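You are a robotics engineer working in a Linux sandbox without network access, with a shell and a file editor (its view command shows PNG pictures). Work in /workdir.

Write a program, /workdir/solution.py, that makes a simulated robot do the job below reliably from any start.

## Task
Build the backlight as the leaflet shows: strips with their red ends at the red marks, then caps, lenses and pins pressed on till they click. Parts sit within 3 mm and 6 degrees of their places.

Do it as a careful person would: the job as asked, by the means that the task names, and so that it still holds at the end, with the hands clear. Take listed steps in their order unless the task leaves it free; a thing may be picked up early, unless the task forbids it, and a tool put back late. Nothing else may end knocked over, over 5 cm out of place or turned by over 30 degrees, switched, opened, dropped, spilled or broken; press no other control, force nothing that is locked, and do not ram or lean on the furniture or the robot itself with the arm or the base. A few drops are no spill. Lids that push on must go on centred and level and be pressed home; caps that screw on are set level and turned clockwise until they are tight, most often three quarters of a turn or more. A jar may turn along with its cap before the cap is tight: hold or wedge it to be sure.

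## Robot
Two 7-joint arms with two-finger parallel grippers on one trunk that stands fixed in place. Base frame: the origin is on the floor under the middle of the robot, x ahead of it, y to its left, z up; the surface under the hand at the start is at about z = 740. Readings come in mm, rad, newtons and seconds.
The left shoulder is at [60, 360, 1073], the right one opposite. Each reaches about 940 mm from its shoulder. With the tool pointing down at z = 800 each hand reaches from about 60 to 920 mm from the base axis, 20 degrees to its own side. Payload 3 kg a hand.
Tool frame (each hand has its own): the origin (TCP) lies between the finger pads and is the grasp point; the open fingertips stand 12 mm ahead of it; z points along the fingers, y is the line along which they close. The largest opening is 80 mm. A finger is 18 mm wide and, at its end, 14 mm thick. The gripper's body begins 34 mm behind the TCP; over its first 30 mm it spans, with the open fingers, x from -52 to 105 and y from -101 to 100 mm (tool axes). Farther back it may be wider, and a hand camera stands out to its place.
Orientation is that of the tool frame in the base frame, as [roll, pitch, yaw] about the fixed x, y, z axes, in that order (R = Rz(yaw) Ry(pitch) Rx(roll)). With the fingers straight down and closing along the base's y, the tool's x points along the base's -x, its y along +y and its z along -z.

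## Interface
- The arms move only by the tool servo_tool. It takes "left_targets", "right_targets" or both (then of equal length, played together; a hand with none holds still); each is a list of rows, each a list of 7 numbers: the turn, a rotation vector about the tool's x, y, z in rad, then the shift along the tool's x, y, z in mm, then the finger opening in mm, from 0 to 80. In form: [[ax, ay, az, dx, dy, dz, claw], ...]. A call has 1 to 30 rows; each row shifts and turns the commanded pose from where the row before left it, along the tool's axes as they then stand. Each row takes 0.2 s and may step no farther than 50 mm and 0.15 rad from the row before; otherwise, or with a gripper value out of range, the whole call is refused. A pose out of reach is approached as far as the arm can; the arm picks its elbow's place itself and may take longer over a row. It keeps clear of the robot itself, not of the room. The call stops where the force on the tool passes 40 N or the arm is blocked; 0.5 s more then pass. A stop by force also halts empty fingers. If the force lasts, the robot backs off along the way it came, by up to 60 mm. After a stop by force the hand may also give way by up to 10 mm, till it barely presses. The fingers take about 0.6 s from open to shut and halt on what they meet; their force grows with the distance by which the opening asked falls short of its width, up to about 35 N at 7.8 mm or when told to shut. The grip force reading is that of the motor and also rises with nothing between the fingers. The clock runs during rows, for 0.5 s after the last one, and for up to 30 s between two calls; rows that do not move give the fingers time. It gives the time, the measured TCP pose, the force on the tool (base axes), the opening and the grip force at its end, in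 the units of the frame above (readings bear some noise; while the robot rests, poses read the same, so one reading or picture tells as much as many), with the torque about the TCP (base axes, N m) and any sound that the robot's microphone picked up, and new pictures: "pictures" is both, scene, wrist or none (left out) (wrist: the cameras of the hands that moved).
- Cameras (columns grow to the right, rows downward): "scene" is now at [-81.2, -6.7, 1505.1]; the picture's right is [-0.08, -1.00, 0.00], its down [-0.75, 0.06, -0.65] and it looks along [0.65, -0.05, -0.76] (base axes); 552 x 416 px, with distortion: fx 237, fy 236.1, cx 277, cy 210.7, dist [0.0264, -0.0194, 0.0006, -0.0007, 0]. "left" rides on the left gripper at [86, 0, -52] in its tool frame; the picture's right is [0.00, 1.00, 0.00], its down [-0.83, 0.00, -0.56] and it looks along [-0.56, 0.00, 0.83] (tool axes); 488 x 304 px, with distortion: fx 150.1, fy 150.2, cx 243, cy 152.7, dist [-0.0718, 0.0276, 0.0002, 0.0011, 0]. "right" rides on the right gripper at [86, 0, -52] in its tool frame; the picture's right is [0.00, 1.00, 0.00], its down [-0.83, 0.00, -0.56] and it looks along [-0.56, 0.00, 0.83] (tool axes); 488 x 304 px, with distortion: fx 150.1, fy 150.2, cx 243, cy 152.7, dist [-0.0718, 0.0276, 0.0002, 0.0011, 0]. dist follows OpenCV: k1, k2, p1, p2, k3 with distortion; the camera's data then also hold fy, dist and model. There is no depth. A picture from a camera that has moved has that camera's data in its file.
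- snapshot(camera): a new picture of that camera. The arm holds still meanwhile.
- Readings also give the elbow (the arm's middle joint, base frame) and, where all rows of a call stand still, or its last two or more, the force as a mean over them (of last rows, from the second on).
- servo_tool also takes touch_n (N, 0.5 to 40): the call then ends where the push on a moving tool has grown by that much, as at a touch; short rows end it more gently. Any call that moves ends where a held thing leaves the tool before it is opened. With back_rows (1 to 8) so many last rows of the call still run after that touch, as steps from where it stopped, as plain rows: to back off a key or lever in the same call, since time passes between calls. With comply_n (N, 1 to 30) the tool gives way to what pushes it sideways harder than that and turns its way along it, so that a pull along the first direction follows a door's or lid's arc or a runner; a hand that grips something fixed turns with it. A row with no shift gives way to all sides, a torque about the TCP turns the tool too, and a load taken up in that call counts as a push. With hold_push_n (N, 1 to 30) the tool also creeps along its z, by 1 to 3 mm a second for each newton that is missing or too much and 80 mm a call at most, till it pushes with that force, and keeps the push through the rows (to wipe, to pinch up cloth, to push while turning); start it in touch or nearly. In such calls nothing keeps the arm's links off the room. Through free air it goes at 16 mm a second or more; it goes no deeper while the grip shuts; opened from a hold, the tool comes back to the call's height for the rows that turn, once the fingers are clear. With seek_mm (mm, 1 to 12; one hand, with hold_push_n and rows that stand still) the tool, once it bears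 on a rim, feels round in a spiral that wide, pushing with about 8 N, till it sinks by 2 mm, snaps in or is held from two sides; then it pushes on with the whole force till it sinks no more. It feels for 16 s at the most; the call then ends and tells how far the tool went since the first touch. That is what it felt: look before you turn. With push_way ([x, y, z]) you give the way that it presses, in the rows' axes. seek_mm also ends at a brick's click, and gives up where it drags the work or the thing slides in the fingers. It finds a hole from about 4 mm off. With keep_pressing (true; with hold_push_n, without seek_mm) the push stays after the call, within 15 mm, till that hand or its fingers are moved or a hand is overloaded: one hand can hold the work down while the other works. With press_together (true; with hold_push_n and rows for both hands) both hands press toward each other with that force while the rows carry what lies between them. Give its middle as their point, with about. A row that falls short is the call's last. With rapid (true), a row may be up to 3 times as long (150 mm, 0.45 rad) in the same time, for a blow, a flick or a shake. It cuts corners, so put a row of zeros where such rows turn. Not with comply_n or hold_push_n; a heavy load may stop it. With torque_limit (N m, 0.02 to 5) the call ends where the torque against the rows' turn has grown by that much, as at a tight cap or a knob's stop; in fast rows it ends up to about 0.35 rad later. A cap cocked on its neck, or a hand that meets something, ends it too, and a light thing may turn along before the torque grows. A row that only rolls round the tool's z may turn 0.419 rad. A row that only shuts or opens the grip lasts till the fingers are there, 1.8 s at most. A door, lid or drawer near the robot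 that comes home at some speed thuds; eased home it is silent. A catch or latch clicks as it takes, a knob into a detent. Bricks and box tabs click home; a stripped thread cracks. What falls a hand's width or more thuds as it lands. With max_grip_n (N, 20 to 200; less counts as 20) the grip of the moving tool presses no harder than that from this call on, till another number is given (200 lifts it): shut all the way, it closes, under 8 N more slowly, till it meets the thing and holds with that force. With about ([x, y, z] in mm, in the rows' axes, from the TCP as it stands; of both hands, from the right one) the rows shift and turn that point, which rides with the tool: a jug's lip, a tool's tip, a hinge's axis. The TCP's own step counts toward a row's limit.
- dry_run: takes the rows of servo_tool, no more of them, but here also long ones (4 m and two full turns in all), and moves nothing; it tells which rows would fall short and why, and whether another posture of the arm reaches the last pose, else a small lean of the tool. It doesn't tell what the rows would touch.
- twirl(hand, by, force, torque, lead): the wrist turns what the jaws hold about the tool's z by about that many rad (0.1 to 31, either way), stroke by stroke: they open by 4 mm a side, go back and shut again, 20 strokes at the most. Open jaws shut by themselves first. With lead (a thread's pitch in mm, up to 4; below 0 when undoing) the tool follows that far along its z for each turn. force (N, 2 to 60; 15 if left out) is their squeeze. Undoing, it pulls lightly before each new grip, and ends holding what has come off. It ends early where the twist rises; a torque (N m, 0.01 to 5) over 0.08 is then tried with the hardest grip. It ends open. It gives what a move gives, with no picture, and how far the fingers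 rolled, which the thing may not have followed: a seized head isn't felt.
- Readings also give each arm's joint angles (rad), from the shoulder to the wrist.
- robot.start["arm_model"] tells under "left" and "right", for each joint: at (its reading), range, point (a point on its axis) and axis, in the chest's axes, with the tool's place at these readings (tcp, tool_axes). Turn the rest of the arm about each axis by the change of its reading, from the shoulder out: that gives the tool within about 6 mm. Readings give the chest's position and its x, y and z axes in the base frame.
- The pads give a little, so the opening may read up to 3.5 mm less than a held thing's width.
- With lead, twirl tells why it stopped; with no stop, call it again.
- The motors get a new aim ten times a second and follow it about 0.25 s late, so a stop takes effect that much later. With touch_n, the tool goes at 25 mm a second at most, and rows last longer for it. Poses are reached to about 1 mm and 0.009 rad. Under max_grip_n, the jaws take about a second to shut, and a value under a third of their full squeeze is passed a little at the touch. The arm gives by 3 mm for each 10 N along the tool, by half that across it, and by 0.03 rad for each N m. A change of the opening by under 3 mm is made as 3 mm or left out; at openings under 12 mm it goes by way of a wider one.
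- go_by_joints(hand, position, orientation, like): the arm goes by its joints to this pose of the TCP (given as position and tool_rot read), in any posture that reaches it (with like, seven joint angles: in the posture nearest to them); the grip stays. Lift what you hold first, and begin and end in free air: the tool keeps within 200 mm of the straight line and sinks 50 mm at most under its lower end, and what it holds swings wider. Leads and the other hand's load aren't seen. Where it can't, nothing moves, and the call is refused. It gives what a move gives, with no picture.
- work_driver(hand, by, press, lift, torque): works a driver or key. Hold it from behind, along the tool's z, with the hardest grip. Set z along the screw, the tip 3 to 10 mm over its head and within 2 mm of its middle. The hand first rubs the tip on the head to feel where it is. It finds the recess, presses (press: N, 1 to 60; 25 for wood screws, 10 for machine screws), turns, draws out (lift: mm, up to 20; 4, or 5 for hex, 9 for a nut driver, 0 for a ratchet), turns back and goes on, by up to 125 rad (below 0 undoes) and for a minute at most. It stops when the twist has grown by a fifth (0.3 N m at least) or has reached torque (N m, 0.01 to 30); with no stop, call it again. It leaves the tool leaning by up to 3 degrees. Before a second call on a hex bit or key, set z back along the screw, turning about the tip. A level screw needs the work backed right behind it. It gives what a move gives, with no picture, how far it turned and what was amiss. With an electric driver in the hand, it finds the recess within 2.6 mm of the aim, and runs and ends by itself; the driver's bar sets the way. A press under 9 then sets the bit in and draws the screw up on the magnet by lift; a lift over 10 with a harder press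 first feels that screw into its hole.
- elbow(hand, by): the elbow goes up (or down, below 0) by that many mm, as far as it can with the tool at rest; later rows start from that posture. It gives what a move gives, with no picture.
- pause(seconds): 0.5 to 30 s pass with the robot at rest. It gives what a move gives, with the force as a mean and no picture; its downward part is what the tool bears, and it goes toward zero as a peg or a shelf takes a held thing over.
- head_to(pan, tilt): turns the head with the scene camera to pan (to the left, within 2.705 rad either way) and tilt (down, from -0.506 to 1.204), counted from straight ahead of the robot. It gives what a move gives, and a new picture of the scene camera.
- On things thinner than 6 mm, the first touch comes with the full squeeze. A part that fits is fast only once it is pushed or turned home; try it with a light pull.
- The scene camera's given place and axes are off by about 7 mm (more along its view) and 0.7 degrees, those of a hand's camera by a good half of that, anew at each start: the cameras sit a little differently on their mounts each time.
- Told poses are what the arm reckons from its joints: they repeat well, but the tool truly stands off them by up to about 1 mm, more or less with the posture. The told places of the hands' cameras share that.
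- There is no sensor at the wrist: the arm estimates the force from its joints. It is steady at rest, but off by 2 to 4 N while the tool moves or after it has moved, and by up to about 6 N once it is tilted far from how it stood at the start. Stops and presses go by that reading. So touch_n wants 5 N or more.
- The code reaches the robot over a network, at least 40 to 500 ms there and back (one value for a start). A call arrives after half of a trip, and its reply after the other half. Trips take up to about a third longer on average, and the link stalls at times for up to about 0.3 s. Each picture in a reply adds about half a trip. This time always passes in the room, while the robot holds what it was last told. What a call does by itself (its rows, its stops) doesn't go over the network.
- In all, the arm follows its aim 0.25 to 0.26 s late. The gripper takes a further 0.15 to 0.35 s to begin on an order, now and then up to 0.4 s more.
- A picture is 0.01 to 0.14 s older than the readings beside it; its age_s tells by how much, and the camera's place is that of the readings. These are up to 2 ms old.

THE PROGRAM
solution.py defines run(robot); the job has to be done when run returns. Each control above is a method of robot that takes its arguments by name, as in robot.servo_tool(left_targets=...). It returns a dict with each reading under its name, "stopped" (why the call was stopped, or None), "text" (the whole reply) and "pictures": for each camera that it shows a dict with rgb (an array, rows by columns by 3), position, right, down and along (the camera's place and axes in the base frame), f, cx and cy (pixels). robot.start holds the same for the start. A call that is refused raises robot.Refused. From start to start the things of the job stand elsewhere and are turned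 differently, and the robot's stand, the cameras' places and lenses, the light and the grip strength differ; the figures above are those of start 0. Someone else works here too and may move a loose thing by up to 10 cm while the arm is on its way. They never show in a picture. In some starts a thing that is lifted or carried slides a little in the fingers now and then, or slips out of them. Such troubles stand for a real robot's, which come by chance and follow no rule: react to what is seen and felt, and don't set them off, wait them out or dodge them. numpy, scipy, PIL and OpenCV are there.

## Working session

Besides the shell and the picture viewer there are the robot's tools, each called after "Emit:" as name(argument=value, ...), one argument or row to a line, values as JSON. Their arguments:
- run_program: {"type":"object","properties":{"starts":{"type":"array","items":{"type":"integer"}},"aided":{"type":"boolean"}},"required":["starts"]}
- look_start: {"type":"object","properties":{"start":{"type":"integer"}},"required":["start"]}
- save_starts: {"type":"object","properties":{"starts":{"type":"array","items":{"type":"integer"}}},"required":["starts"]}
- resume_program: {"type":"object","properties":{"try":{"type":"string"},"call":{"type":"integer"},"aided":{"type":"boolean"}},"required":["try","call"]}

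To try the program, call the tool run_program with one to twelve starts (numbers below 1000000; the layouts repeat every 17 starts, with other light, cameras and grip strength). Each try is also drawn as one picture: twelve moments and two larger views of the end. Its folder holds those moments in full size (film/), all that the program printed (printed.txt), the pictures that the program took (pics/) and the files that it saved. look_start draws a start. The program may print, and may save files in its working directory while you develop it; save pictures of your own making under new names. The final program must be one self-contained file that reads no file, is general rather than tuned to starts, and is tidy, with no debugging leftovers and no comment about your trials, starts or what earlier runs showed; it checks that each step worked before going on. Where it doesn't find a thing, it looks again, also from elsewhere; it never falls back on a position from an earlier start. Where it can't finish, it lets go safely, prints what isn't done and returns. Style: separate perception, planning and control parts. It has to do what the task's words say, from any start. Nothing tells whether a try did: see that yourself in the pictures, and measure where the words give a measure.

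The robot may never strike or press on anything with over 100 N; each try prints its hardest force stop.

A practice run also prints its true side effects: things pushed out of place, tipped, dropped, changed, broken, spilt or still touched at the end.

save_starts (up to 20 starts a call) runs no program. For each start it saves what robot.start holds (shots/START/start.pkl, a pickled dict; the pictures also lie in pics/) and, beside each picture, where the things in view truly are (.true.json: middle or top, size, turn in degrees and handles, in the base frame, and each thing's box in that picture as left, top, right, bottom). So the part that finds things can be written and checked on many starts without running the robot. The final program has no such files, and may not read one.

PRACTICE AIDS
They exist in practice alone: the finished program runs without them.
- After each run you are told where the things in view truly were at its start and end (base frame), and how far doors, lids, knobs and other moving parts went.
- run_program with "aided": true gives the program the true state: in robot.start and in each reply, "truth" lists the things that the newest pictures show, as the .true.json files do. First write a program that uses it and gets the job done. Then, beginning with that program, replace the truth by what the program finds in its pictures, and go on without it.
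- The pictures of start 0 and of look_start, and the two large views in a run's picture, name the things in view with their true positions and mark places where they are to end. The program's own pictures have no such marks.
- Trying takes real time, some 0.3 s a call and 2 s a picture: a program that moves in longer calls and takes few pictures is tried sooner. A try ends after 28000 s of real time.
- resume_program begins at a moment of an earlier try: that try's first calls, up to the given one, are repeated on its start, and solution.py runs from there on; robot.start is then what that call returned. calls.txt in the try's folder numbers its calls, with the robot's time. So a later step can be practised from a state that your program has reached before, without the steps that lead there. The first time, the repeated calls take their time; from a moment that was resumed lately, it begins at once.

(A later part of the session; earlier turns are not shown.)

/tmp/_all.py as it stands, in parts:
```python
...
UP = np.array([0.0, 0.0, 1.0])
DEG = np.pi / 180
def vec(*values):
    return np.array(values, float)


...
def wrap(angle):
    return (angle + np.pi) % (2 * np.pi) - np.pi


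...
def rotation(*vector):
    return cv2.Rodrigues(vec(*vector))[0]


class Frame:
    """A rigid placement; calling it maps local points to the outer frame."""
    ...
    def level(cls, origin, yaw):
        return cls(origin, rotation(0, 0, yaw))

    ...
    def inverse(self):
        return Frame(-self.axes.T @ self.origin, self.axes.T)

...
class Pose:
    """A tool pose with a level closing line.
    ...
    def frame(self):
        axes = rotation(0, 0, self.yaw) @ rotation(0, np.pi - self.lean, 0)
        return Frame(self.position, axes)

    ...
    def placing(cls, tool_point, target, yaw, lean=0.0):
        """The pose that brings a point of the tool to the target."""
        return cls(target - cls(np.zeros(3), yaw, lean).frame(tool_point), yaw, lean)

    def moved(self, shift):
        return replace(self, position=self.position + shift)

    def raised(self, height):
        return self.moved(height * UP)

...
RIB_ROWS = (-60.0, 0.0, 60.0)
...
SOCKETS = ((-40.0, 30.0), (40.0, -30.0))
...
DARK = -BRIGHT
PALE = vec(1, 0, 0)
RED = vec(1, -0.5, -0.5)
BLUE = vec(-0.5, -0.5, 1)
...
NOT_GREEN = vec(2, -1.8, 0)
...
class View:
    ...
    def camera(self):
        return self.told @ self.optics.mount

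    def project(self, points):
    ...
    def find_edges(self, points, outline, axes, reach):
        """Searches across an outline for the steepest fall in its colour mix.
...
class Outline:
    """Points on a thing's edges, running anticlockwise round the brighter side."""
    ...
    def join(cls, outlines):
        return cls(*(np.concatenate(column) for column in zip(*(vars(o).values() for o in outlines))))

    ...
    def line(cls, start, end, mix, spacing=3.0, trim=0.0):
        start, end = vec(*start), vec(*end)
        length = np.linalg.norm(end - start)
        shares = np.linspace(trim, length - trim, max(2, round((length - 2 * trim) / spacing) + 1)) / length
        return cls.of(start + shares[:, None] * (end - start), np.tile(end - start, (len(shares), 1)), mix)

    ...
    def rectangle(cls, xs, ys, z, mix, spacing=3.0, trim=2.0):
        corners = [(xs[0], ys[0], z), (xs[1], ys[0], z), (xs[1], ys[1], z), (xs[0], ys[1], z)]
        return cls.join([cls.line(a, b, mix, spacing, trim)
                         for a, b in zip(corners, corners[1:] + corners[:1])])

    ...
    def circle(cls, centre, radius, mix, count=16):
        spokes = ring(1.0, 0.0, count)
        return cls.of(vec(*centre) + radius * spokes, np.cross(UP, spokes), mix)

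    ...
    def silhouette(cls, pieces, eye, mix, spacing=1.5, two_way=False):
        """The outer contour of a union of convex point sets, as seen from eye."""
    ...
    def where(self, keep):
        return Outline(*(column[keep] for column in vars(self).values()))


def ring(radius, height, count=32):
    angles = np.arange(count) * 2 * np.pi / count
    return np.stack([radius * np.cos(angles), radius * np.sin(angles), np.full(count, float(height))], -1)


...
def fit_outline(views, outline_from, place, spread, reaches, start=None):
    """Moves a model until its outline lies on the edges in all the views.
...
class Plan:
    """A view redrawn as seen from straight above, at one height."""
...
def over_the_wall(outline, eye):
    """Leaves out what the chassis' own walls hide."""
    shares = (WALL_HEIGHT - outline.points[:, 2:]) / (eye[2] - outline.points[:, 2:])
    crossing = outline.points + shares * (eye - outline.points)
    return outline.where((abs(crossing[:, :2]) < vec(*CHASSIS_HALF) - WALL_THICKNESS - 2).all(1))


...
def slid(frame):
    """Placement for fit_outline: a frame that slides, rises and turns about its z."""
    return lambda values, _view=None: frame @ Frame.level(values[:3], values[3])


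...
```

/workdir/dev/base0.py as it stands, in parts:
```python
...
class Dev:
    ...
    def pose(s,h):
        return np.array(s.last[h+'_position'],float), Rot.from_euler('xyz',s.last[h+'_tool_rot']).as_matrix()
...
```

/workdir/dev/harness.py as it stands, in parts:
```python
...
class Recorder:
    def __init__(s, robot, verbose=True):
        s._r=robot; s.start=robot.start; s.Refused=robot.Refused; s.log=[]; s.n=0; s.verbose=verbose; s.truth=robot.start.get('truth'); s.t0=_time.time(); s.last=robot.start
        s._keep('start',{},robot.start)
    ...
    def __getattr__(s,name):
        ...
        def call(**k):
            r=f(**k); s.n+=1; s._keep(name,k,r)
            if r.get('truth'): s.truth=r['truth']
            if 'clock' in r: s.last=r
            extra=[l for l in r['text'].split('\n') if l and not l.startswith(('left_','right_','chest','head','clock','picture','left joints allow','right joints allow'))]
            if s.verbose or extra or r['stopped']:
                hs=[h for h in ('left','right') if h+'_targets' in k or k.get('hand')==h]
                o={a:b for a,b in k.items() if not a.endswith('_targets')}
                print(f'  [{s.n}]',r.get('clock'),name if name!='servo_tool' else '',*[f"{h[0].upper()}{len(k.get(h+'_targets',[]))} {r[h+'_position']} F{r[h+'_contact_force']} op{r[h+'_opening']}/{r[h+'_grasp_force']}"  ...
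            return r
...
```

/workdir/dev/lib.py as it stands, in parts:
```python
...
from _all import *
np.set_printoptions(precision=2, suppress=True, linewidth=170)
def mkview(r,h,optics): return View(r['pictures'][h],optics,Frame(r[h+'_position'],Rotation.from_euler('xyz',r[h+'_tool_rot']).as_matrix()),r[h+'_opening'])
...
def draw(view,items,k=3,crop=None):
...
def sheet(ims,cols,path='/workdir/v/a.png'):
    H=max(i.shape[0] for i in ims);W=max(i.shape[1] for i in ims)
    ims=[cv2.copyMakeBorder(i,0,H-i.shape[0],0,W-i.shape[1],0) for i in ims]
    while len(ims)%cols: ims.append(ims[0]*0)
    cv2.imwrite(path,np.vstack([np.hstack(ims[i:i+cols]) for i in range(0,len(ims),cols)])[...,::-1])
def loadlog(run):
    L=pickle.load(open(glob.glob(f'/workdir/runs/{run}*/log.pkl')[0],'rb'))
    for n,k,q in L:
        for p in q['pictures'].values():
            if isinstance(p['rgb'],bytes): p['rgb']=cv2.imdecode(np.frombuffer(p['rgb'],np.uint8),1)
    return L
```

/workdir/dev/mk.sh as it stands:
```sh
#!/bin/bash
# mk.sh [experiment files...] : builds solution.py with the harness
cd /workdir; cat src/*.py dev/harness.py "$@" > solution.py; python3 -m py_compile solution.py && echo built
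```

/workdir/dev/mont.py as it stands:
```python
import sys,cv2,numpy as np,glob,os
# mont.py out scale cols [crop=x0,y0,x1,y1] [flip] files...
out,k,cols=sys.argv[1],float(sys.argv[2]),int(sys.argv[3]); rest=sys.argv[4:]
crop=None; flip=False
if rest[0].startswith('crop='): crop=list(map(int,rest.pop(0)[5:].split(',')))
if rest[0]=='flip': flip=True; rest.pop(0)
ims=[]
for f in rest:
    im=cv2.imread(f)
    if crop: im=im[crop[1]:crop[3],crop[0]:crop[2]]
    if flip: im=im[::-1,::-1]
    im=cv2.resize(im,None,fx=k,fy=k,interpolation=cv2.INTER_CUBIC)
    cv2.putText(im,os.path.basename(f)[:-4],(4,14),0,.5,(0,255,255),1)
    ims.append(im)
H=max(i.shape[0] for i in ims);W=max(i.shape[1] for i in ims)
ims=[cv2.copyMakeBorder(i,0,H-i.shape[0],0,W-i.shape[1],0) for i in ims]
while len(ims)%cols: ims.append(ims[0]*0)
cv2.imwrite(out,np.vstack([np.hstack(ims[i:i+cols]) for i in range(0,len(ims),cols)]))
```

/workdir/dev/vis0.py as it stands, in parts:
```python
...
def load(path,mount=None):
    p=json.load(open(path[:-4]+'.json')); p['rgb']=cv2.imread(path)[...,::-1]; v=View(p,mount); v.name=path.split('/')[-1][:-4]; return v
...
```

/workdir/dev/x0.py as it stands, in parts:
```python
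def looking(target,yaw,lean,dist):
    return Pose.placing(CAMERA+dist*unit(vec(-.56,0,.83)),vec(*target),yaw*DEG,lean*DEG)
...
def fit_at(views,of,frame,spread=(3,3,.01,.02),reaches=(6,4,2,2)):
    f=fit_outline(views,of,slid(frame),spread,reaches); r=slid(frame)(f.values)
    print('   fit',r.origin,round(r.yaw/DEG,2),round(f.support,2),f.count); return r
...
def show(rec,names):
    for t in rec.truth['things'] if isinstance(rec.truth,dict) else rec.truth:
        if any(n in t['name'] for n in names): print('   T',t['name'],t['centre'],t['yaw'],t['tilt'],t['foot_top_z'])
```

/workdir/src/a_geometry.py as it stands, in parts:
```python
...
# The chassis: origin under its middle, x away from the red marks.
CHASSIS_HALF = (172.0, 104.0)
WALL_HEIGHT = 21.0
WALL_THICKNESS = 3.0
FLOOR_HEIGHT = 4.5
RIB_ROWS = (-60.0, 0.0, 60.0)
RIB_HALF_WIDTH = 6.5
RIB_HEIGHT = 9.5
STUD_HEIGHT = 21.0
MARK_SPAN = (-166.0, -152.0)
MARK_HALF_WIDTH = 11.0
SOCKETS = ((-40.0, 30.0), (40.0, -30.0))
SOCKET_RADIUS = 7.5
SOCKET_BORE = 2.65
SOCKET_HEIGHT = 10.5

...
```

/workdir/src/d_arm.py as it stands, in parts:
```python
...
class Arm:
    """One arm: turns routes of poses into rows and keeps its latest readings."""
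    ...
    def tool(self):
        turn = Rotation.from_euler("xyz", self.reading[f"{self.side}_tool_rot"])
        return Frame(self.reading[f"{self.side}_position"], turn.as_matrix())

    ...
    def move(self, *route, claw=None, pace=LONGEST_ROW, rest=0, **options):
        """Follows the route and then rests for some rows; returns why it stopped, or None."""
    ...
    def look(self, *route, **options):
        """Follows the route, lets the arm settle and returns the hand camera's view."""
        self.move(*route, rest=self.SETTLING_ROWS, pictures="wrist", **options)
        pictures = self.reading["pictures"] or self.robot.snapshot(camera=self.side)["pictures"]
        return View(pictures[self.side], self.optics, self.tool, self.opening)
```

View /workdir/v/a.png

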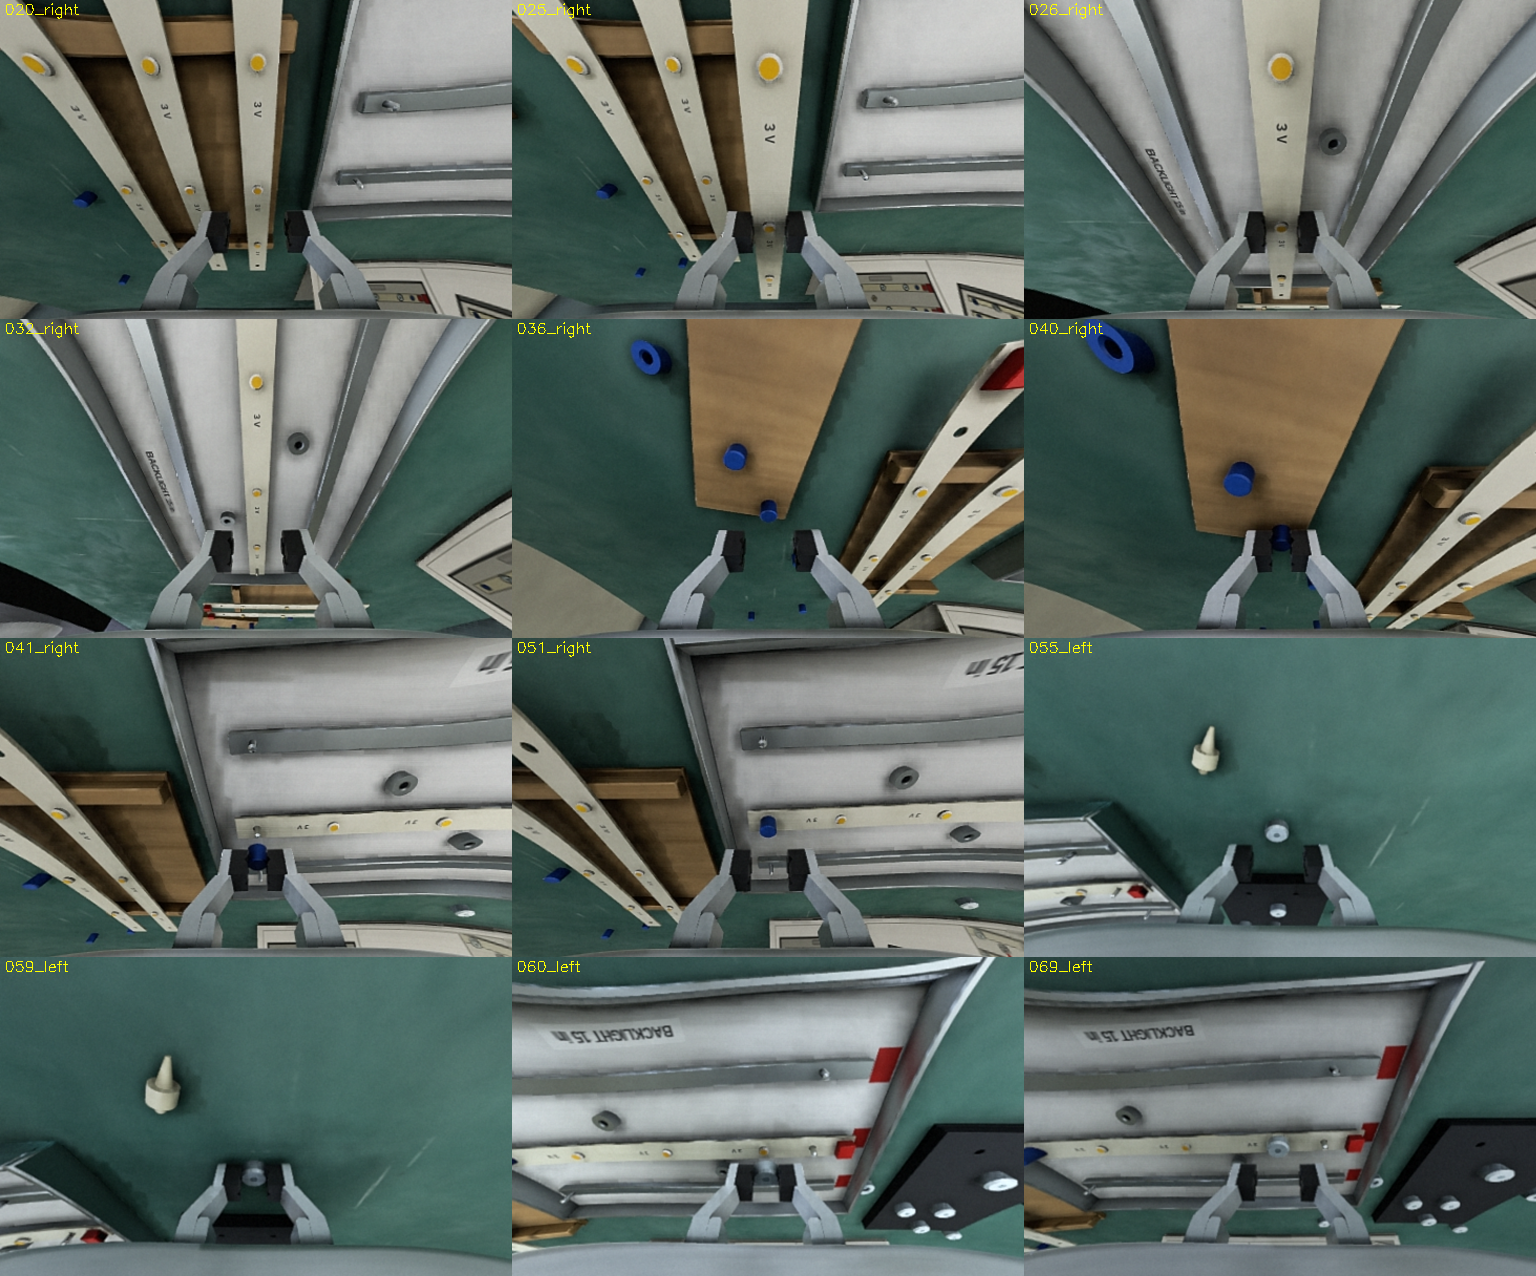

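```bash
cd /workdir && python3 - <<'E'
s=open('dev/lib.py').read()
s=s.replace("np.set_printoptions","import _all; sys.modules['solmod']=_all\nnp.set_printoptions",1)
s+='''
def views(L,optics):
    out={}; last=None
    for i,(n,k,q) in enumerate(L):
        if 'clock' in q: last=q
        for h in ('left','right'):
            if h in q['pictures']: out[i,h]=mkview({**last,'pictures':q['pictures']},h,optics[h])
    return out
from scipy.optimize import least_squares
def dims(V,model,par,sig={},reaches=(3,2,1.5,1.5)):
    """model(p,view)->[(frame,outline)] with a point count that is stable under small changes"""
    names=list(par); x=np.array([par[n] for n in names],float); x0=x.copy(); S=np.array([sig.get(n,3.) for n in names])
    for reach in reaches:
        J=[];M=[];G=[]
        for v in V:
            items=model(dict(zip(names,x)),v); alts=[model(dict(zip(names,x+1e-4*e)),v) for e in np.eye(len(x))]
            for j,(f,o) in enumerate(items):
                if not len(o.points) or any(len(a[j][1].points)!=len(o.points) for a in alts): continue
                P=f(o.points); vis,found,n,off=v.find_edges(P,o,f.axes,reach); b=v.project(P)
                J.append(np.array([((v.project(a[j][0](a[j][1].points))-b)*n).sum(1)*1e4 for a in alts]).T[found]); M.append(off[found])
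        J=np.vstack(J);M=np.concatenate(M); d=np.zeros(len(x))
        for sc in (1.5,.8,.4,.4):
            w=1/(1+((M-J@d)/sc)**2)/.25; H=(J.T*w)@J+np.diag(1/S**2); d=np.linalg.solve(H,(J.T*w)@M-(x-x0)/S**2)
        x=x+d
    sd=np.sqrt(np.diag(np.linalg.inv(H)))
    print(' '.join(f'{n}={a:.2f}±{b:.2f}' for n,a,b in zip(names,x,sd)),'n',len(M),'med',np.median(abs(M-J@d)).round(2))
    return dict(zip(names,x))
'''
open('dev/lib.py','w').write(s)
E
cat > /tmp/q.py <<'E'
import sys; sys.path.insert(0,'/workdir/dev')
from lib import *
L=loadlog('008'); ol,orr,cl,cr=pickle.load(open('runs/008_start3/cal.pkl','rb'))
V=views(L,dict(left=ol,right=orr)); print(list(V))
def model(p,v):
    f=Frame.level((p['x'],p['y'],740),p['a']*DEG); eye=f.inverse()(v.camera.origin); out=[]
    for y in RIB_ROWS:
        m=Outline.rectangle((-166,-152),(y-11,y+11),0,RED); q=m.points.copy()
        q[:,0]=np.interp(q[:,0],(-166,-152),(p['m0'],p['m1'])); q[:,1]=y+(q[:,1]-y)*p['mw']/11; q[:,2]=p['floor']; m.points=q
        out.append(m)
        for s in (-1,1):
            if s*(y+s*6.5-eye[1])>0: out.append(Outline.line((s*110,y+s*p['rw'],p['rib']),(-s*110,y+s*p['rw'],p['rib']),DARK,12))
            else: out.append(Outline.line((s*110,y+s*p['rw'],p['floor']),(-s*110,y+s*p['rw'],p['floor']),DARK,12)) if s*(y+s*6.5-eye[1])<-30 else None
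    for x,y in SOCKETS:
        out.append(Outline.circle((x,y,p['sock']),p['bore'],DARK,12))
        out.append(Outline.silhouette([np.vstack([ring(p['sr'],p['floor']),ring(p['sr'],p['sock'])])+vec(x,y,0)],eye,DARK,2))
    out=[over_the_wall(o,eye) for o in out]
    r=Outline.rectangle((-172,172),(-104,104),0,NOT_GREEN,10,8); n=np.cross(r.tangents,UP); keep=((r.points-eye)*n).sum(1)>0
    r.points=r.points*vec(p['hx']/172,p['hy']/104,0)+p['top']*UP; out.append(r.where(keep))
    return [(f,o) for o in out]
par=dict(x=607,y=88.8,a=-87.4,m0=-166,m1=-152,mw=11,floor=4.5,rib=10.5,rw=6.5,sock=10.5,bore=2.65,sr=7.5,hx=171,hy=103,top=20)
for h in ('left','right'): dims([v for (i,hh),v in V.items() if hh==h and 0<i<=14],model,par,reaches=(4,3,2,2))
PIN=lambda:[np.vstack([ring(1.2,-6,16),ring(2.2,-4.8,16),ring(2.4,0,16)]),np.vstack([ring(6.5,0),ring(6.5,9)]),np.vstack([ring(3,9,16),ring(1.2,22,16)])]
of=lambda e:Outline.silhouette(PIN(),e,PALE,1.0)
vs=[V[k] for k in ((40,'left'),(41,'left'),(44,'left'))]
lie=Frame((0,0,0),rotation(0,np.pi/2,0))@Frame((0,0,-4.5))
f0=Frame.level((460,337,746.5),155*DEG)
fit=fit_outline(vs,of,lambda x,v:slid(f0)(x)@lie,(3,3,1,.1),(6,4,2,2)); print(fit); f=slid(f0)(fit.values)@lie
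ims=[draw(v,[(f,of)],8,(f((0,0,8)),32)) for v in vs]
c=Frame.level((612.67,-320.3,752),0); co=lambda eye: Outline.silhouette([np.vstack([ring(6,0),ring(6,11)])],eye,BLUE)
ims+=[draw(V[i,'right'],[(c,co)],8,(c((0,0,5)),32)) for i in (25,29)]
c=Frame.level((521.66,377.15,740),0); lo=lambda eye: Outline.join([Outline.circle((0,0,7),9,PALE,24),Outline.circle((0,0,8),2.4,-PALE,10)])
ims+=[draw(V[i,'left'],[(c,lo)],8,(c((0,0,5)),32)) for i in (44,)]
sheet(ims,3)
E
python3 /tmp/q.py
```

```text
[(0, 'left'), (0, 'right'), (1, 'left'), (2, 'left'), (3, 'left'), (4, 'left'), (5, 'left'), (7, 'right'), (8, 'right'), (9, 'right'), (10, 'right'), (11, 'right'), (12, 'right'), (13, 'right'), (14, 'right'), (17, 'right'), (18, 'right'), (19, 'right'), (21, 'right'), (23, 'right'), (25, 'right'), (26, 'right'), (29, 'right'), (30, 'right'), (32, 'right'), (36, 'right'), (38, 'right'), (40, 'left'), (41, 'left'), (44, 'left'), (45, 'left'), (47, 'left'), (52, 'left')]
x=606.89±0.03 y=88.89±0.06 a=-87.44±0.01 m0=-165.24±0.11 m1=-152.19±0.10 mw=10.67±0.06 floor=5.44±0.10 rib=9.92±0.18 rw=6.53±0.06 sock=10.74±0.16 bore=2.57±0.07 sr=7.76±0.07 hx=171.73±0.11 hy=103.65±0.07 top=19.28±0.11 n 1338 med 0.16
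x=607.48±0.02 y=89.04±0.04 a=-87.43±0.01 m0=-164.99±0.12 m1=-151.85±0.11 mw=10.79±0.08 floor=5.10±0.10 rib=9.44±0.12 rw=6.51±0.05 sock=10.49±0.11 bore=2.93±0.06 sr=7.83±0.06 hx=171.95±0.11 hy=103.72±0.07 top=18.43±0.11 n 1543 med 0.2
Fit(values=array([-1.31, -0.52,  0.59,  0.01]), support=np.float64(0.8823529411764706), count=165)
```

View /workdir/v/a.png

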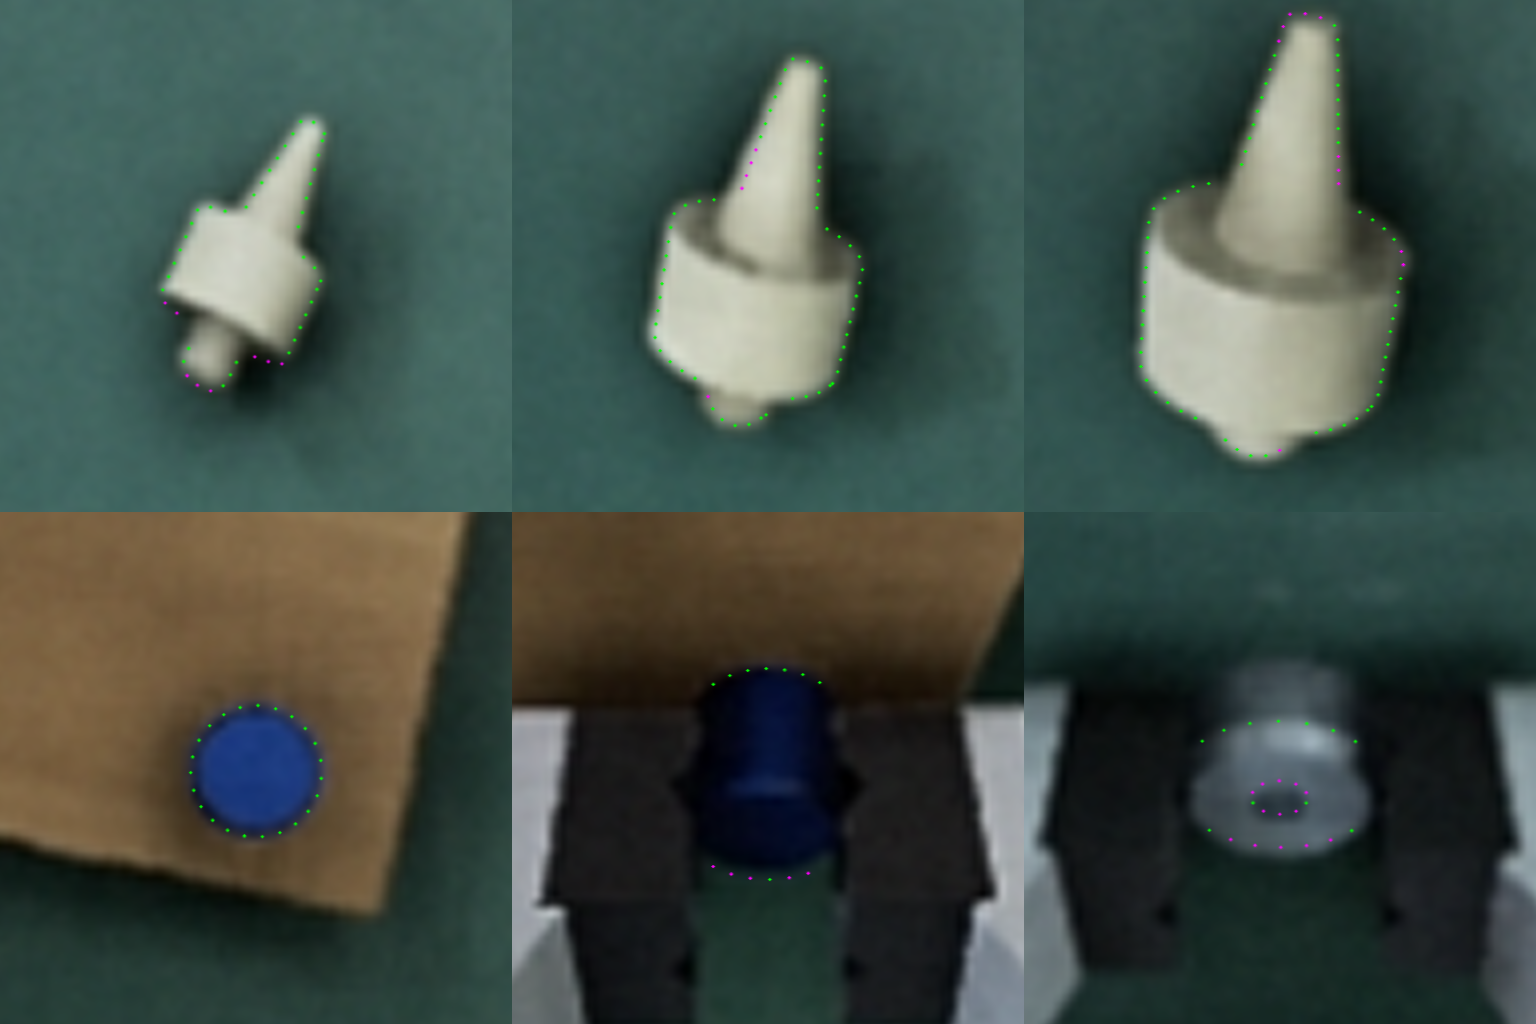

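```bash
cd /workdir && python3 - <<'E'
s=open('src/a_geometry.py').read()
for a,b in (("CHASSIS_HALF = (172.0, 104.0)","CHASSIS_HALF = (171.8, 103.7)"),("WALL_HEIGHT = 21.0","WALL_HEIGHT = 19.3"),("FLOOR_HEIGHT = 4.5","FLOOR_HEIGHT = 5.5"),("RIB_HEIGHT = 9.5","RIB_HEIGHT = 10.3"),("MARK_SPAN = (-166.0, -152.0)","MARK_SPAN = (-165.2, -152.0)"),("MARK_HALF_WIDTH = 11.0","MARK_HALF_WIDTH = 10.75"),("SOCKET_RADIUS = 7.5","SOCKET_RADIUS = 7.75"),("SOCKET_BORE = 2.65","SOCKET_BORE = 2.7"),("SOCKET_HEIGHT = 10.5","SOCKET_HEIGHT = 11.0")):
    assert a in s; s=s.replace(a,b)
open('src/a_geometry.py','w').write(s)
s=open('dev/harness.py').read()
s=s.replace("s._r=robot; s.start=robot.start;","s._r=robot; s.start={'arm_model':_pickle.load(open('/workdir/shots/0/start.pkl','rb'))['arm_model'],**robot.start};")
s=s.replace("o or '',r['stopped'] or '',' | '.join(extra))","o or '',' | '.join(extra).replace('the force on the tool changed by as much as was asked; the commanded pose now lies on the row\\'s line, as far along as the tool got','TOUCH'))")
open('dev/harness.py','w').write(s)
E
cat > /tmp/q.py <<'E'
import sys; sys.path.insert(0,'/workdir/dev')
from lib import *
L=loadlog('008'); ol,orr,cl,cr=pickle.load(open('runs/008_start3/cal.pkl','rb'))
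V=views(L,dict(left=ol,right=orr))
vs=[V[k] for k in ((40,'left'),(41,'left'),(44,'left'))]
def model(p,v):
    f=Frame.level((p['x'],p['y'],p['z']),p['a']*DEG)@Frame((0,0,0),rotation(0,np.pi/2,0))
    P=[np.vstack([ring(p['s1'],-p['sl'],16),ring(p['s0'],-p['sl']+1.5,16),ring(p['s0'],0,16)]),np.vstack([ring(p['r'],0),ring(p['r'],p['h'])]),np.vstack([ring(p['c0'],p['h'],16),ring(p['c1'],p['top'],16)])]
    return [(f,Outline.silhouette(P,f.inverse()(v.camera.origin),PALE,.7))]
dims(vs,model,dict(x=462.8,y=334.6,z=747,a=155.5,s1=1.2,s0=2.3,sl=6,r=6.5,h=8.5,c0=3.4,c1=1.2,top=22))
def model(p,v):
    f=Frame.level((p['x'],p['y'],740),0)
    P=[np.vstack([ring(p['r'],p['h']),ring(p['rt'],p['top'])])]
    return [(f,Outline.silhouette(P,f.inverse()(v.camera.origin),PALE,.7)),(f,Outline.circle((0,0,p['top']),p['dot'],DARK))]
dims(vs[:2],model,dict(x=521.6,y=376.2,r=9,h=6,rt=7.5,top=8.3,dot=2.4))
# holder
ims=[]
for k in ((45,'left'),(52,'left'),(1,'left')):
    P=Plan(V[k],(678,370),110,752,.45); im=(P.rgb*3*(.4+.6*P.seen[...,None])).clip(0,255).astype(np.uint8).copy()
    for t in range(-100,101,20): cv2.line(im,(int((t+110)/.45),0),(int((t+110)/.45),10 if t else 20),(255,0,0)); cv2.line(im,(0,int((t+110)/.45)),(10 if t else 20,int((t+110)/.45)),(255,0,0))
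    ims.append(im)
sheet(ims,3)
print([t for t in L[52][2]['truth']['things'] if 'holder' in t['name'] or 'rest' in t['name'] or 'board' in t['name']] if isinstance(L[52][2]['truth'],dict) else {t['name']:t for n,k,q in L for t in q.get('truth',[]) if t['name'] not in ('diode lens','retaining cap')})
E
python3 /tmp/q.py
```

```text
x=464.27±0.15 y=335.63±0.09 z=747.08±0.14 a=155.29±0.19 s1=2.57±0.13 s0=1.99±0.45 sl=6.31±0.22 r=6.57±0.04 h=7.77±0.20 c0=3.53±0.10 c1=0.99±0.07 top=20.37±0.21 n 238 med 0.22
x=521.52±0.08 y=376.19±0.06 r=8.85±0.05 h=6.94±0.17 rt=7.72±0.21 top=9.07±0.19 dot=2.26±0.09 n 153 med 0.18
{'backlight chassis': {'name': 'backlight chassis', 'centre': [608.0, 89.0, 750.0], 'size': [344.0, 208.0, 21.0], 'yaw': -88.0, 'tilt': 0, 'foot_top_z': [740.0, 761.0]}, 'diode strip': {'name': 'diode strip', 'centre': [673.0, -222.0, 762.0], 'size': [300.0, 20.0, 9.0], 'yaw': 0.0, 'tilt': 0, 'foot_top_z': [758.0, 767.0]}, 'support pin': {'name': 'support pin', 'centre': [458.0, 338.0, 746.0], 'size': [13.0, 13.0, 28.0], 'yaw': 155.0, 'tilt': 90, 'foot_top_z': [740.0, 753.0]}, 'lens holder': {'name': 'lens holder', 'centre': [678.0, 370.0, 746.0], 'size': [125.0, 180.0, 12.0], 'yaw': -90.0, 'tilt': 0, 'foot_top_z': [740.0, 752.0]}, 'leaflet': {'name': 'leaflet', 'centre': [936.0, 167.0, 873.0], 'size': [420.0, 193.0, 265.0], 'yaw': -89.0, 'tilt': 0, 'foot_top_z': [740.0, 1005.0]}, 'strip rest': {'name': 'strip rest', 'centre': [673.0, -172.0, 749.0], 'size': [135.0, 200.0, 18.0], 'yaw': -90.0, 'tilt': 0, 'foot_top_z': [740.0, 758.0]}, 'cap board': {'name': 'cap board', 'centre': [558.0, -328.0, 746.0], 'size': [70.0, 130.0, 12.0], 'yaw': -102.0, 'tilt': 0, 'foot_top_z': [740.0, 752.0]}}
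```

View /workdir/v/a.png

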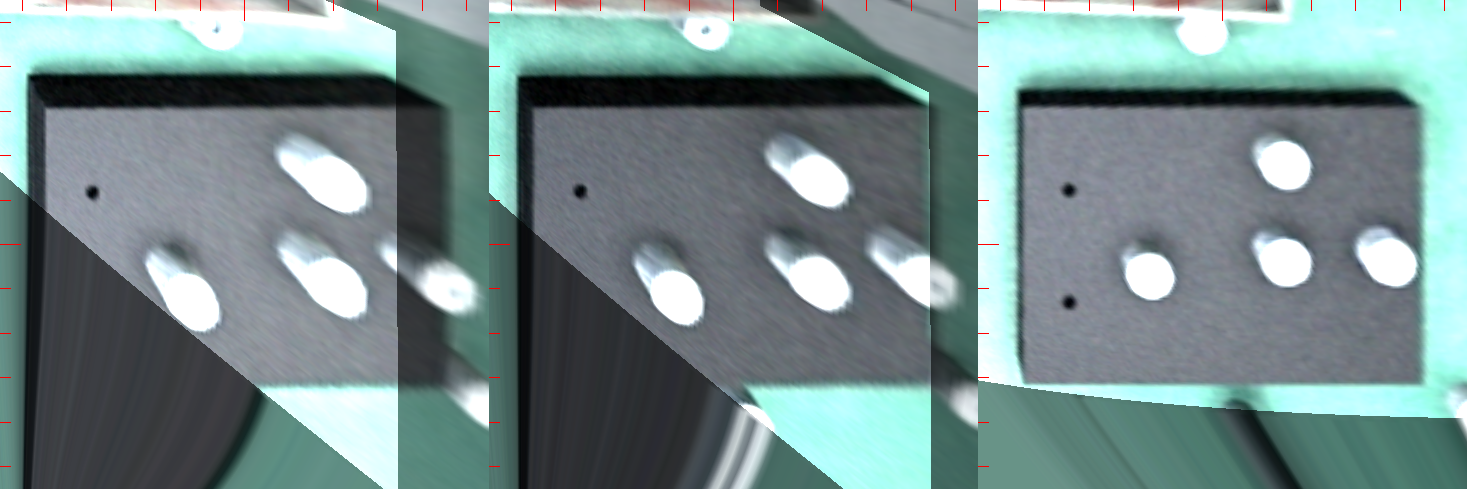

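```bash
cd /workdir && cat >> dev/x0.py <<'E'
PIN=[np.vstack([ring(1.5,-6.5,16),ring(2.5,-5.3,16),ring(2.5,0,16)]),np.vstack([ring(6.5,0),ring(6.5,8)]),np.vstack([ring(3.5,8,16),ring(1,20.7,16)])]
pin_outline=lambda e:Outline.silhouette(PIN,e,PALE,1.0)
LIE=Frame((0,0,0),rotation(0,np.pi/2,0))@Frame((0,0,-4))
def fit_lying(views,f0,zs=.01):
    fit=fit_outline(views,pin_outline,lambda x,v:slid(f0)(x)@LIE,(3,3,zs,.1),(6,4,2,2)); f=slid(f0)(fit.values); print('   pin',f.origin,round(f.yaw/DEG,1),round(fit.support,2)); return f
def resumed(rec,run='008_start3'):
    L,R=Arm(rec,'left'),Arm(rec,'right')
    L.optics,R.optics,cl,cr=_pickle.load(open(f'/workdir/runs/{run}/cal.pkl','rb'))
    for a in (L,R):
        if a.opening<79: a.claw=round(a.opening)
    return L,R,cl,cr
E
cat > dev/x2.py <<'E'
def experiment(rec):
    L,R,cl,cr=resumed(rec)
    R.move(Pose(vec(600,-520,830),0),claw=14)
    for lean in (0,-20,-45,-52,-60,20,35,42):
        a=lean*DEG; exp=740+9*abs(np.sin(a))+12*np.cos(a)
        R.move(Pose(vec(600,-520,790),0,a),Pose(vec(600,-520,exp+14+(abs(lean)>50)*6),0,a),rest=1)
        R.move(Pose(vec(600,-520,exp-6),0,a),pace=2,touch_n=6)
        print('LEAN',lean,round(R.pose.lean/DEG,1),'tcp above',R.tool.origin[2]-740,'box model',exp-740,R.reading['right_moment'])
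        R.move(R.pose.raised(25))
    L.move(L.pose.raised(60))
    for k,(c,yaw,option) in enumerate((((458,218),11,1),((460.5,337.3),155,2))):
        v1=L.look(looking((*c,746),0,-30,120),claw=24)
        f=fit_lying([v1],Frame.level((*c,746.5),yaw*DEG))
        if option==1: gy,lean,put,gp,pyaw=f.yaw,-45*DEG,41*DEG,vec(-1.4,0,12),0
        else: gy,lean,put,gp,pyaw=wrap(f.yaw+np.pi),36*DEG,-52*DEG,vec(0,0,12),-170*DEG
        g=Pose.placing(gp,f.origin,gy,lean)
        v2=L.look(g.raised(25)); f=fit_lying([v1,v2],f,1)
        g=Pose.placing(gp,vec(*f.origin[:2],746.5),gy,lean)
        L.move(g,pace=10,rest=1); L.move(claw=0,rest=2)
        pin=L.tool.inverse()@Frame.level((*f.origin[:2],746.5),f.yaw)@LIE; print('inhand',pin.origin,pin.axis)
        L.look(g.raised(30)); show(rec,['pin'])
        hole=vec(609,345+50*k,752)
        tip=pin((0,0,-6.5))*[1,0,1]
        p=Pose.placing(tip,hole,pyaw,put)
        v=L.look(g.raised(80),p.raised(60),p.raised(14)); show(rec,['pin'])
        h=fit_at([v],lambda e:Outline.circle((0,0,0),3,DARK),Frame(hole),(2,2,.01,.001),(4,3,2))
        err=L.tool(tip)-p.raised(14).frame(tip); print('err',err)
        p=Pose.placing(tip,(h.origin if np.linalg.norm(h.origin-hole)<2 else hole)-err,pyaw,put)
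        L.move(p.raised(-8),pace=3,touch_n=6); print('tip',L.tool(tip)-hole)
        L.look(); show(rec,['pin'])
        L.move(claw=22,rest=1); L.look(L.pose.moved(-30*L.tool.axis)); show(rec,['pin','holder'])
        L.move(L.pose.raised(50))
E
dev/mk.sh dev/x0.py dev/x2.py
```

```text
built
```

Emit:
resume_program(
  try="008_start3",
  call=52,
  aided=true,
)

```text
start 3: the program ran to its end; ended at 196 s after 48 calls; force stops 0; side effects: none; picture: runs/009_start3/film.png
truly, at the start (base frame, mm): backlight chassis middle [607.0, 89.0, 750.0], turned -87.0 degrees; diode strip middle [673.0, -122.0, 762.0], turned 0.0 degrees; diode strip middle [673.0, -172.0, 762.0], turned 0.0 degrees; diode strip middle [673.0, -222.0, 762.0], turned 0.0 degrees; retaining cap middle [612.0, -320.0, 757.0], turned 69.0 degrees; retaining cap middle [570.0, -339.0, 757.0], turned 123.0 degrees; retaining cap middle [702.0, -288.0, 745.0], turned 49.0 degrees; retaining cap middle [523.0, -375.0, 745.0], turned 45.0 degrees; diode lens middle [800.0, 455.0, 744.0], turned 155.0 degrees; diode lens middle [747.0, 370.0, 756.0], turned -90.0 degrees; diode lens middle [781.0, 237.0, 744.0], turned 87.0 degrees; diode lens middle [691.0, 461.0, 744.0], turned 90.0 degrees; diode lens middle [701.0, 370.0, 756.0], turned -90.0 degrees; diode lens middle [701.0, 328.0, 756.0], turned -90.0 degrees; diode lens middle [522.0, 376.0, 744.0], turned 33.0 degrees; diode lens middle [642.0, 376.0, 756.0], turned 31.0 degrees
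truly, at the end (base frame, mm): backlight chassis middle [608.0, 89.0, 750.0], turned -88.0 degrees; diode strip middle [608.0, 89.0, 755.0], turned -88.0 degrees; diode strip middle [673.0, -172.0, 762.0], turned 0.0 degrees; diode strip middle [673.0, -222.0, 762.0], turned 0.0 degrees; retaining cap middle [866.0, -263.0, 745.0], turned 63.0 degrees; retaining cap middle [702.0, -288.0, 745.0], turned 49.0 degrees; diode lens middle [800.0, 455.0, 744.0], turned 155.0 degrees; diode lens middle [747.0, 370.0, 756.0], turned -90.0 degrees; diode lens middle [781.0, 237.0, 744.0], turned 87.0 degrees; diode lens middle [691.0, 461.0, 744.0], turned 90.0 degrees; diode lens middle [701.0, 370.0, 756.0], turned -90.0 degrees; diode lens middle [701.0, 328.0, 756.0], turned -90.0 degrees; diode lens middle [605.0, 169.0, 757.0], turned 29.0 degrees; diode lens middle [642.0, 376.0, 756.0], turned 31.0 degrees; diode lens middle [672.0, 276.0, 744.0], turned -15.0 degrees; support pin middle [609.0, 394.0, 760.0], turned -170.0 degrees
0.4, -1.8] op13.7/0.1  
  [26] 149.4  L2 [601.9, 169.7, 853.9] F[1.7, 2.2, -0.2] op28.5/0.2  
  [27] 151.4  L7 [498.8, 218.6, 778.7] F[1.3, 0.8, 0.2] op24.6/0.1 {'pictures': 'wrist'} 
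   pin [456.06 216.76 746.5 ] 11.4 0.85
  [28] 153.2  L6 [463.8, 218.4, 781.7] F[-0.9, 1.8, 0.9] op24.6/0.1 {'pictures': 'wrist'} 
   pin [456.3  216.99 747.35] 11.5 0.89
  [29] 154.7  L4 [464.0, 218.9, 756.2] F[1.4, 1.1, 0.7] op24.6/0.1  
  [30] 156.1  L2 [464.0, 219.0, 756.2] F[2.0, 1.6, -0.7] op11.3/47.3  
inhand [ 1.59 -0.47 15.3 ] [-0.71  0.   -0.71]
  [31] 157.5  L4 [464.3, 219.2, 786.3] F[1.9, 1.2, -0.7] op11.3/47.0 {'pictures': 'wrist'} 
   T support pin [458.0, 338.0, 746.0] 155.0 90 [740.0, 753.0]
  [32] 163.1  L17 [601.4, 345.7, 784.7] F[2.5, 1.1, 0.7] op10.9/46.9 {'pictures': 'wrist'} 
   fit [612.24 344.38 752.  ] 0.0 0.62 10
err [ 0.77  0.73 -0.38]
  [33] 165.3  L8 [601.4, 344.7, 769.8] F[3.1, 0.9, 2.4] op10.5/47.3 {'touch_n': 6} stopped in row 8 (left hand): TOUCH
tip [ 0.75 -0.27 -1.29]
  [34] 166.5  L3 [601.4, 344.8, 769.8] F[3.5, 1.3, 1.8] op10.9/46.9 {'pictures': 'wrist'} 
  [35] 167.7  L1 [601.4, 344.8, 769.8] F[3.6, 1.2, 1.7] op21.8/0.1  
  [36] 169.1  L4 [581.0, 344.9, 792.4] F[1.7, 0.2, 1.9] op21.8/0.0 {'pictures': 'wrist'} 
  [37] 170.2  L2 [580.7, 344.6, 842.3] F[2.7, 0.4, 1.2] op21.8/0.1  
  [38] 173.2  L12 [500.0, 338.0, 778.1] F[1.6, 1.0, 3.5] op25.0/0.1 {'pictures': 'wrist'} 
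   pin [460.88 336.68 746.5 ] 154.7 0.88
  [39] 176.2  L12 [454.0, 340.1, 780.8] F[3.4, 1.6, 1.5] op25.0/0.1 {'pictures': 'wrist'} 
   pin [460.87 336.74 746.72] 155.0 0.74
  [40] 177.7  L4 [453.7, 340.2, 756.4] F[0.5, 0.0, 3.8] op25.0/0.0  
  [41] 179.1  L2 [453.7, 340.3, 756.4] F[1.2, 0.2, 3.2] op10.9/46.8  
inhand [-3.91 -0.17 15.06] [ 0.81 -0.   -0.59]
  [42] 180.5  L4 [453.7, 340.4, 786.5] F[1.6, -1.1, -0.2] op10.9/47.1 {'pictures': 'wrist'} 
  [43] 189.2  L27 [599.3, 393.7, 785.1] F[1.9, 1.9, 2.3] op10.9/46.9 {'pictures': 'wrist'} 
   fit [609.3 392.2 752. ] 0.0 0.69 9
err [-0.63  0.32  0.25]
  [44] 191.6  L8 [600.3, 393.0, 766.6] F[2.9, -1.1, 5.4] op10.9/47.3 {'touch_n': 6} stopped in row 8 (left hand): TOUCH
tip [ 0.37 -0.37 -4.25]
  [45] 192.8  L3 [600.2, 392.9, 766.6] F[2.4, -0.5, 5.0] op10.9/46.7 {'pictures': 'wrist'} 
  [46] 193.8  L1 [600.1, 392.9, 766.6] F[2.2, -0.7, 3.9] op21.8/0.0  
  [47] 195.2  L4 [577.0, 389.4, 785.3] F[2.1, -0.2, -0.5] op21.8/0.0 {'pictures': 'wrist'} 
  [48] 196.3  L2 [576.3, 389.6, 834.8] F[1.5, -0.5, 2.4] op21.8/0.0  
wall 215 calls 48
```

```bash
cd /workdir && grep -A1 -B1 LEAN runs/009_start3/printed.txt | grep -v '^--' | grep -v ' R1 '| cut -c1-200; ls runs/009_start3/pics | grep png | tr '\n' ' '; python3 dev/mont.py v/a.png 2.6 4 crop=170,140,320,290 $(ls runs/009_start3/pics/*_left.png | tail -12)
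```

```text
  [3] 113.7  R10 [599.9, -519.8, 752.2] F[1.2, 1.2, 2.1] op13.7/0.1 {'touch_n': 6} stopped in row 9 (right hand): TOUCH
LEAN 0 -0.2 tcp above 12.200000000000045 box model 12.0 [-0.08, 0.23, 0.1]
  [6] 118.6  R10 [599.6, -519.9, 754.6] F[0.3, -0.1, 2.3] op13.7/0.0 {'touch_n': 6} stopped in row 9 (right hand): TOUCH
LEAN -20 -19.8 tcp above 14.600000000000023 box model 14.354492739361831 [-0.13, 0.25, -0.01]
  [9] 123.8  R10 [600.5, -519.6, 754.9] F[0.3, 1.6, 1.8] op13.7/0.1 {'touch_n': 6} stopped in row 9 (right hand): TOUCH
LEAN -45 -45.0 tcp above 14.899999999999977 box model 14.849242404917504 [-0.13, 0.14, 0.28]
  [12] 128.9  R13 [600.0, -520.3, 754.4] F[0.0, 0.0, 1.8] op13.7/0.0 {'touch_n': 6} stopped in row 13 (right hand): TOUCH
LEAN -52 -51.9 tcp above 14.399999999999977 box model 14.480034486368481 [-0.14, 0.27, 0.24]
  [15] 133.0  R13 [600.6, -520.1, 762.5] F[0.7, 1.0, 1.9] op13.7/0.1 {'touch_n': 6} stopped in row 8 (right hand): TOUCH
LEAN -60 -60.0 tcp above 22.5 box model 13.794228634059891 [-0.2, 0.06, 0.18]
  [18] 139.3  R10 [599.8, -519.5, 754.5] F[0.5, -1.0, 0.4] op13.7/0.1 {'touch_n': 6} stopped in row 9 (right hand): TOUCH
LEAN 20 19.7 tcp above 14.5 box model 14.354492739361831 [0.13, 0.22, 0.18]
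  [21] 144.0  R10 [599.3, -520.9, 755.1] F[1.9, 0.3, 1.5] op13.7/0.1 {'touch_n': 6} stopped in row 9 (right hand): TOUCH
LEAN 35 35.3 tcp above 15.100000000000023 box model 14.9920124586273 [-0.09, 0.47, 0.03]
  [24] 147.6  R16 [600.5, -520.9, 776.2] F[1.6, 0.2, 0.3] op13.7/0.1 {'touch_n': 6} right hand out of reach, approached as far as the arm can: row 5 (row 5: joint 6 at its end (1 is at the shoulder); 
LEAN 42 40.1 tcp above 36.200000000000045 box model 14.939913362958464 [0.0, 0.2, 0.04]
070_left.png 103_left.png 104_left.png 108_left.png 109_left.png 112_left.png 114_left.png 116_left.png 117_left.png 121_left.png 122_left.png 125_left.png 127_left.png 
```

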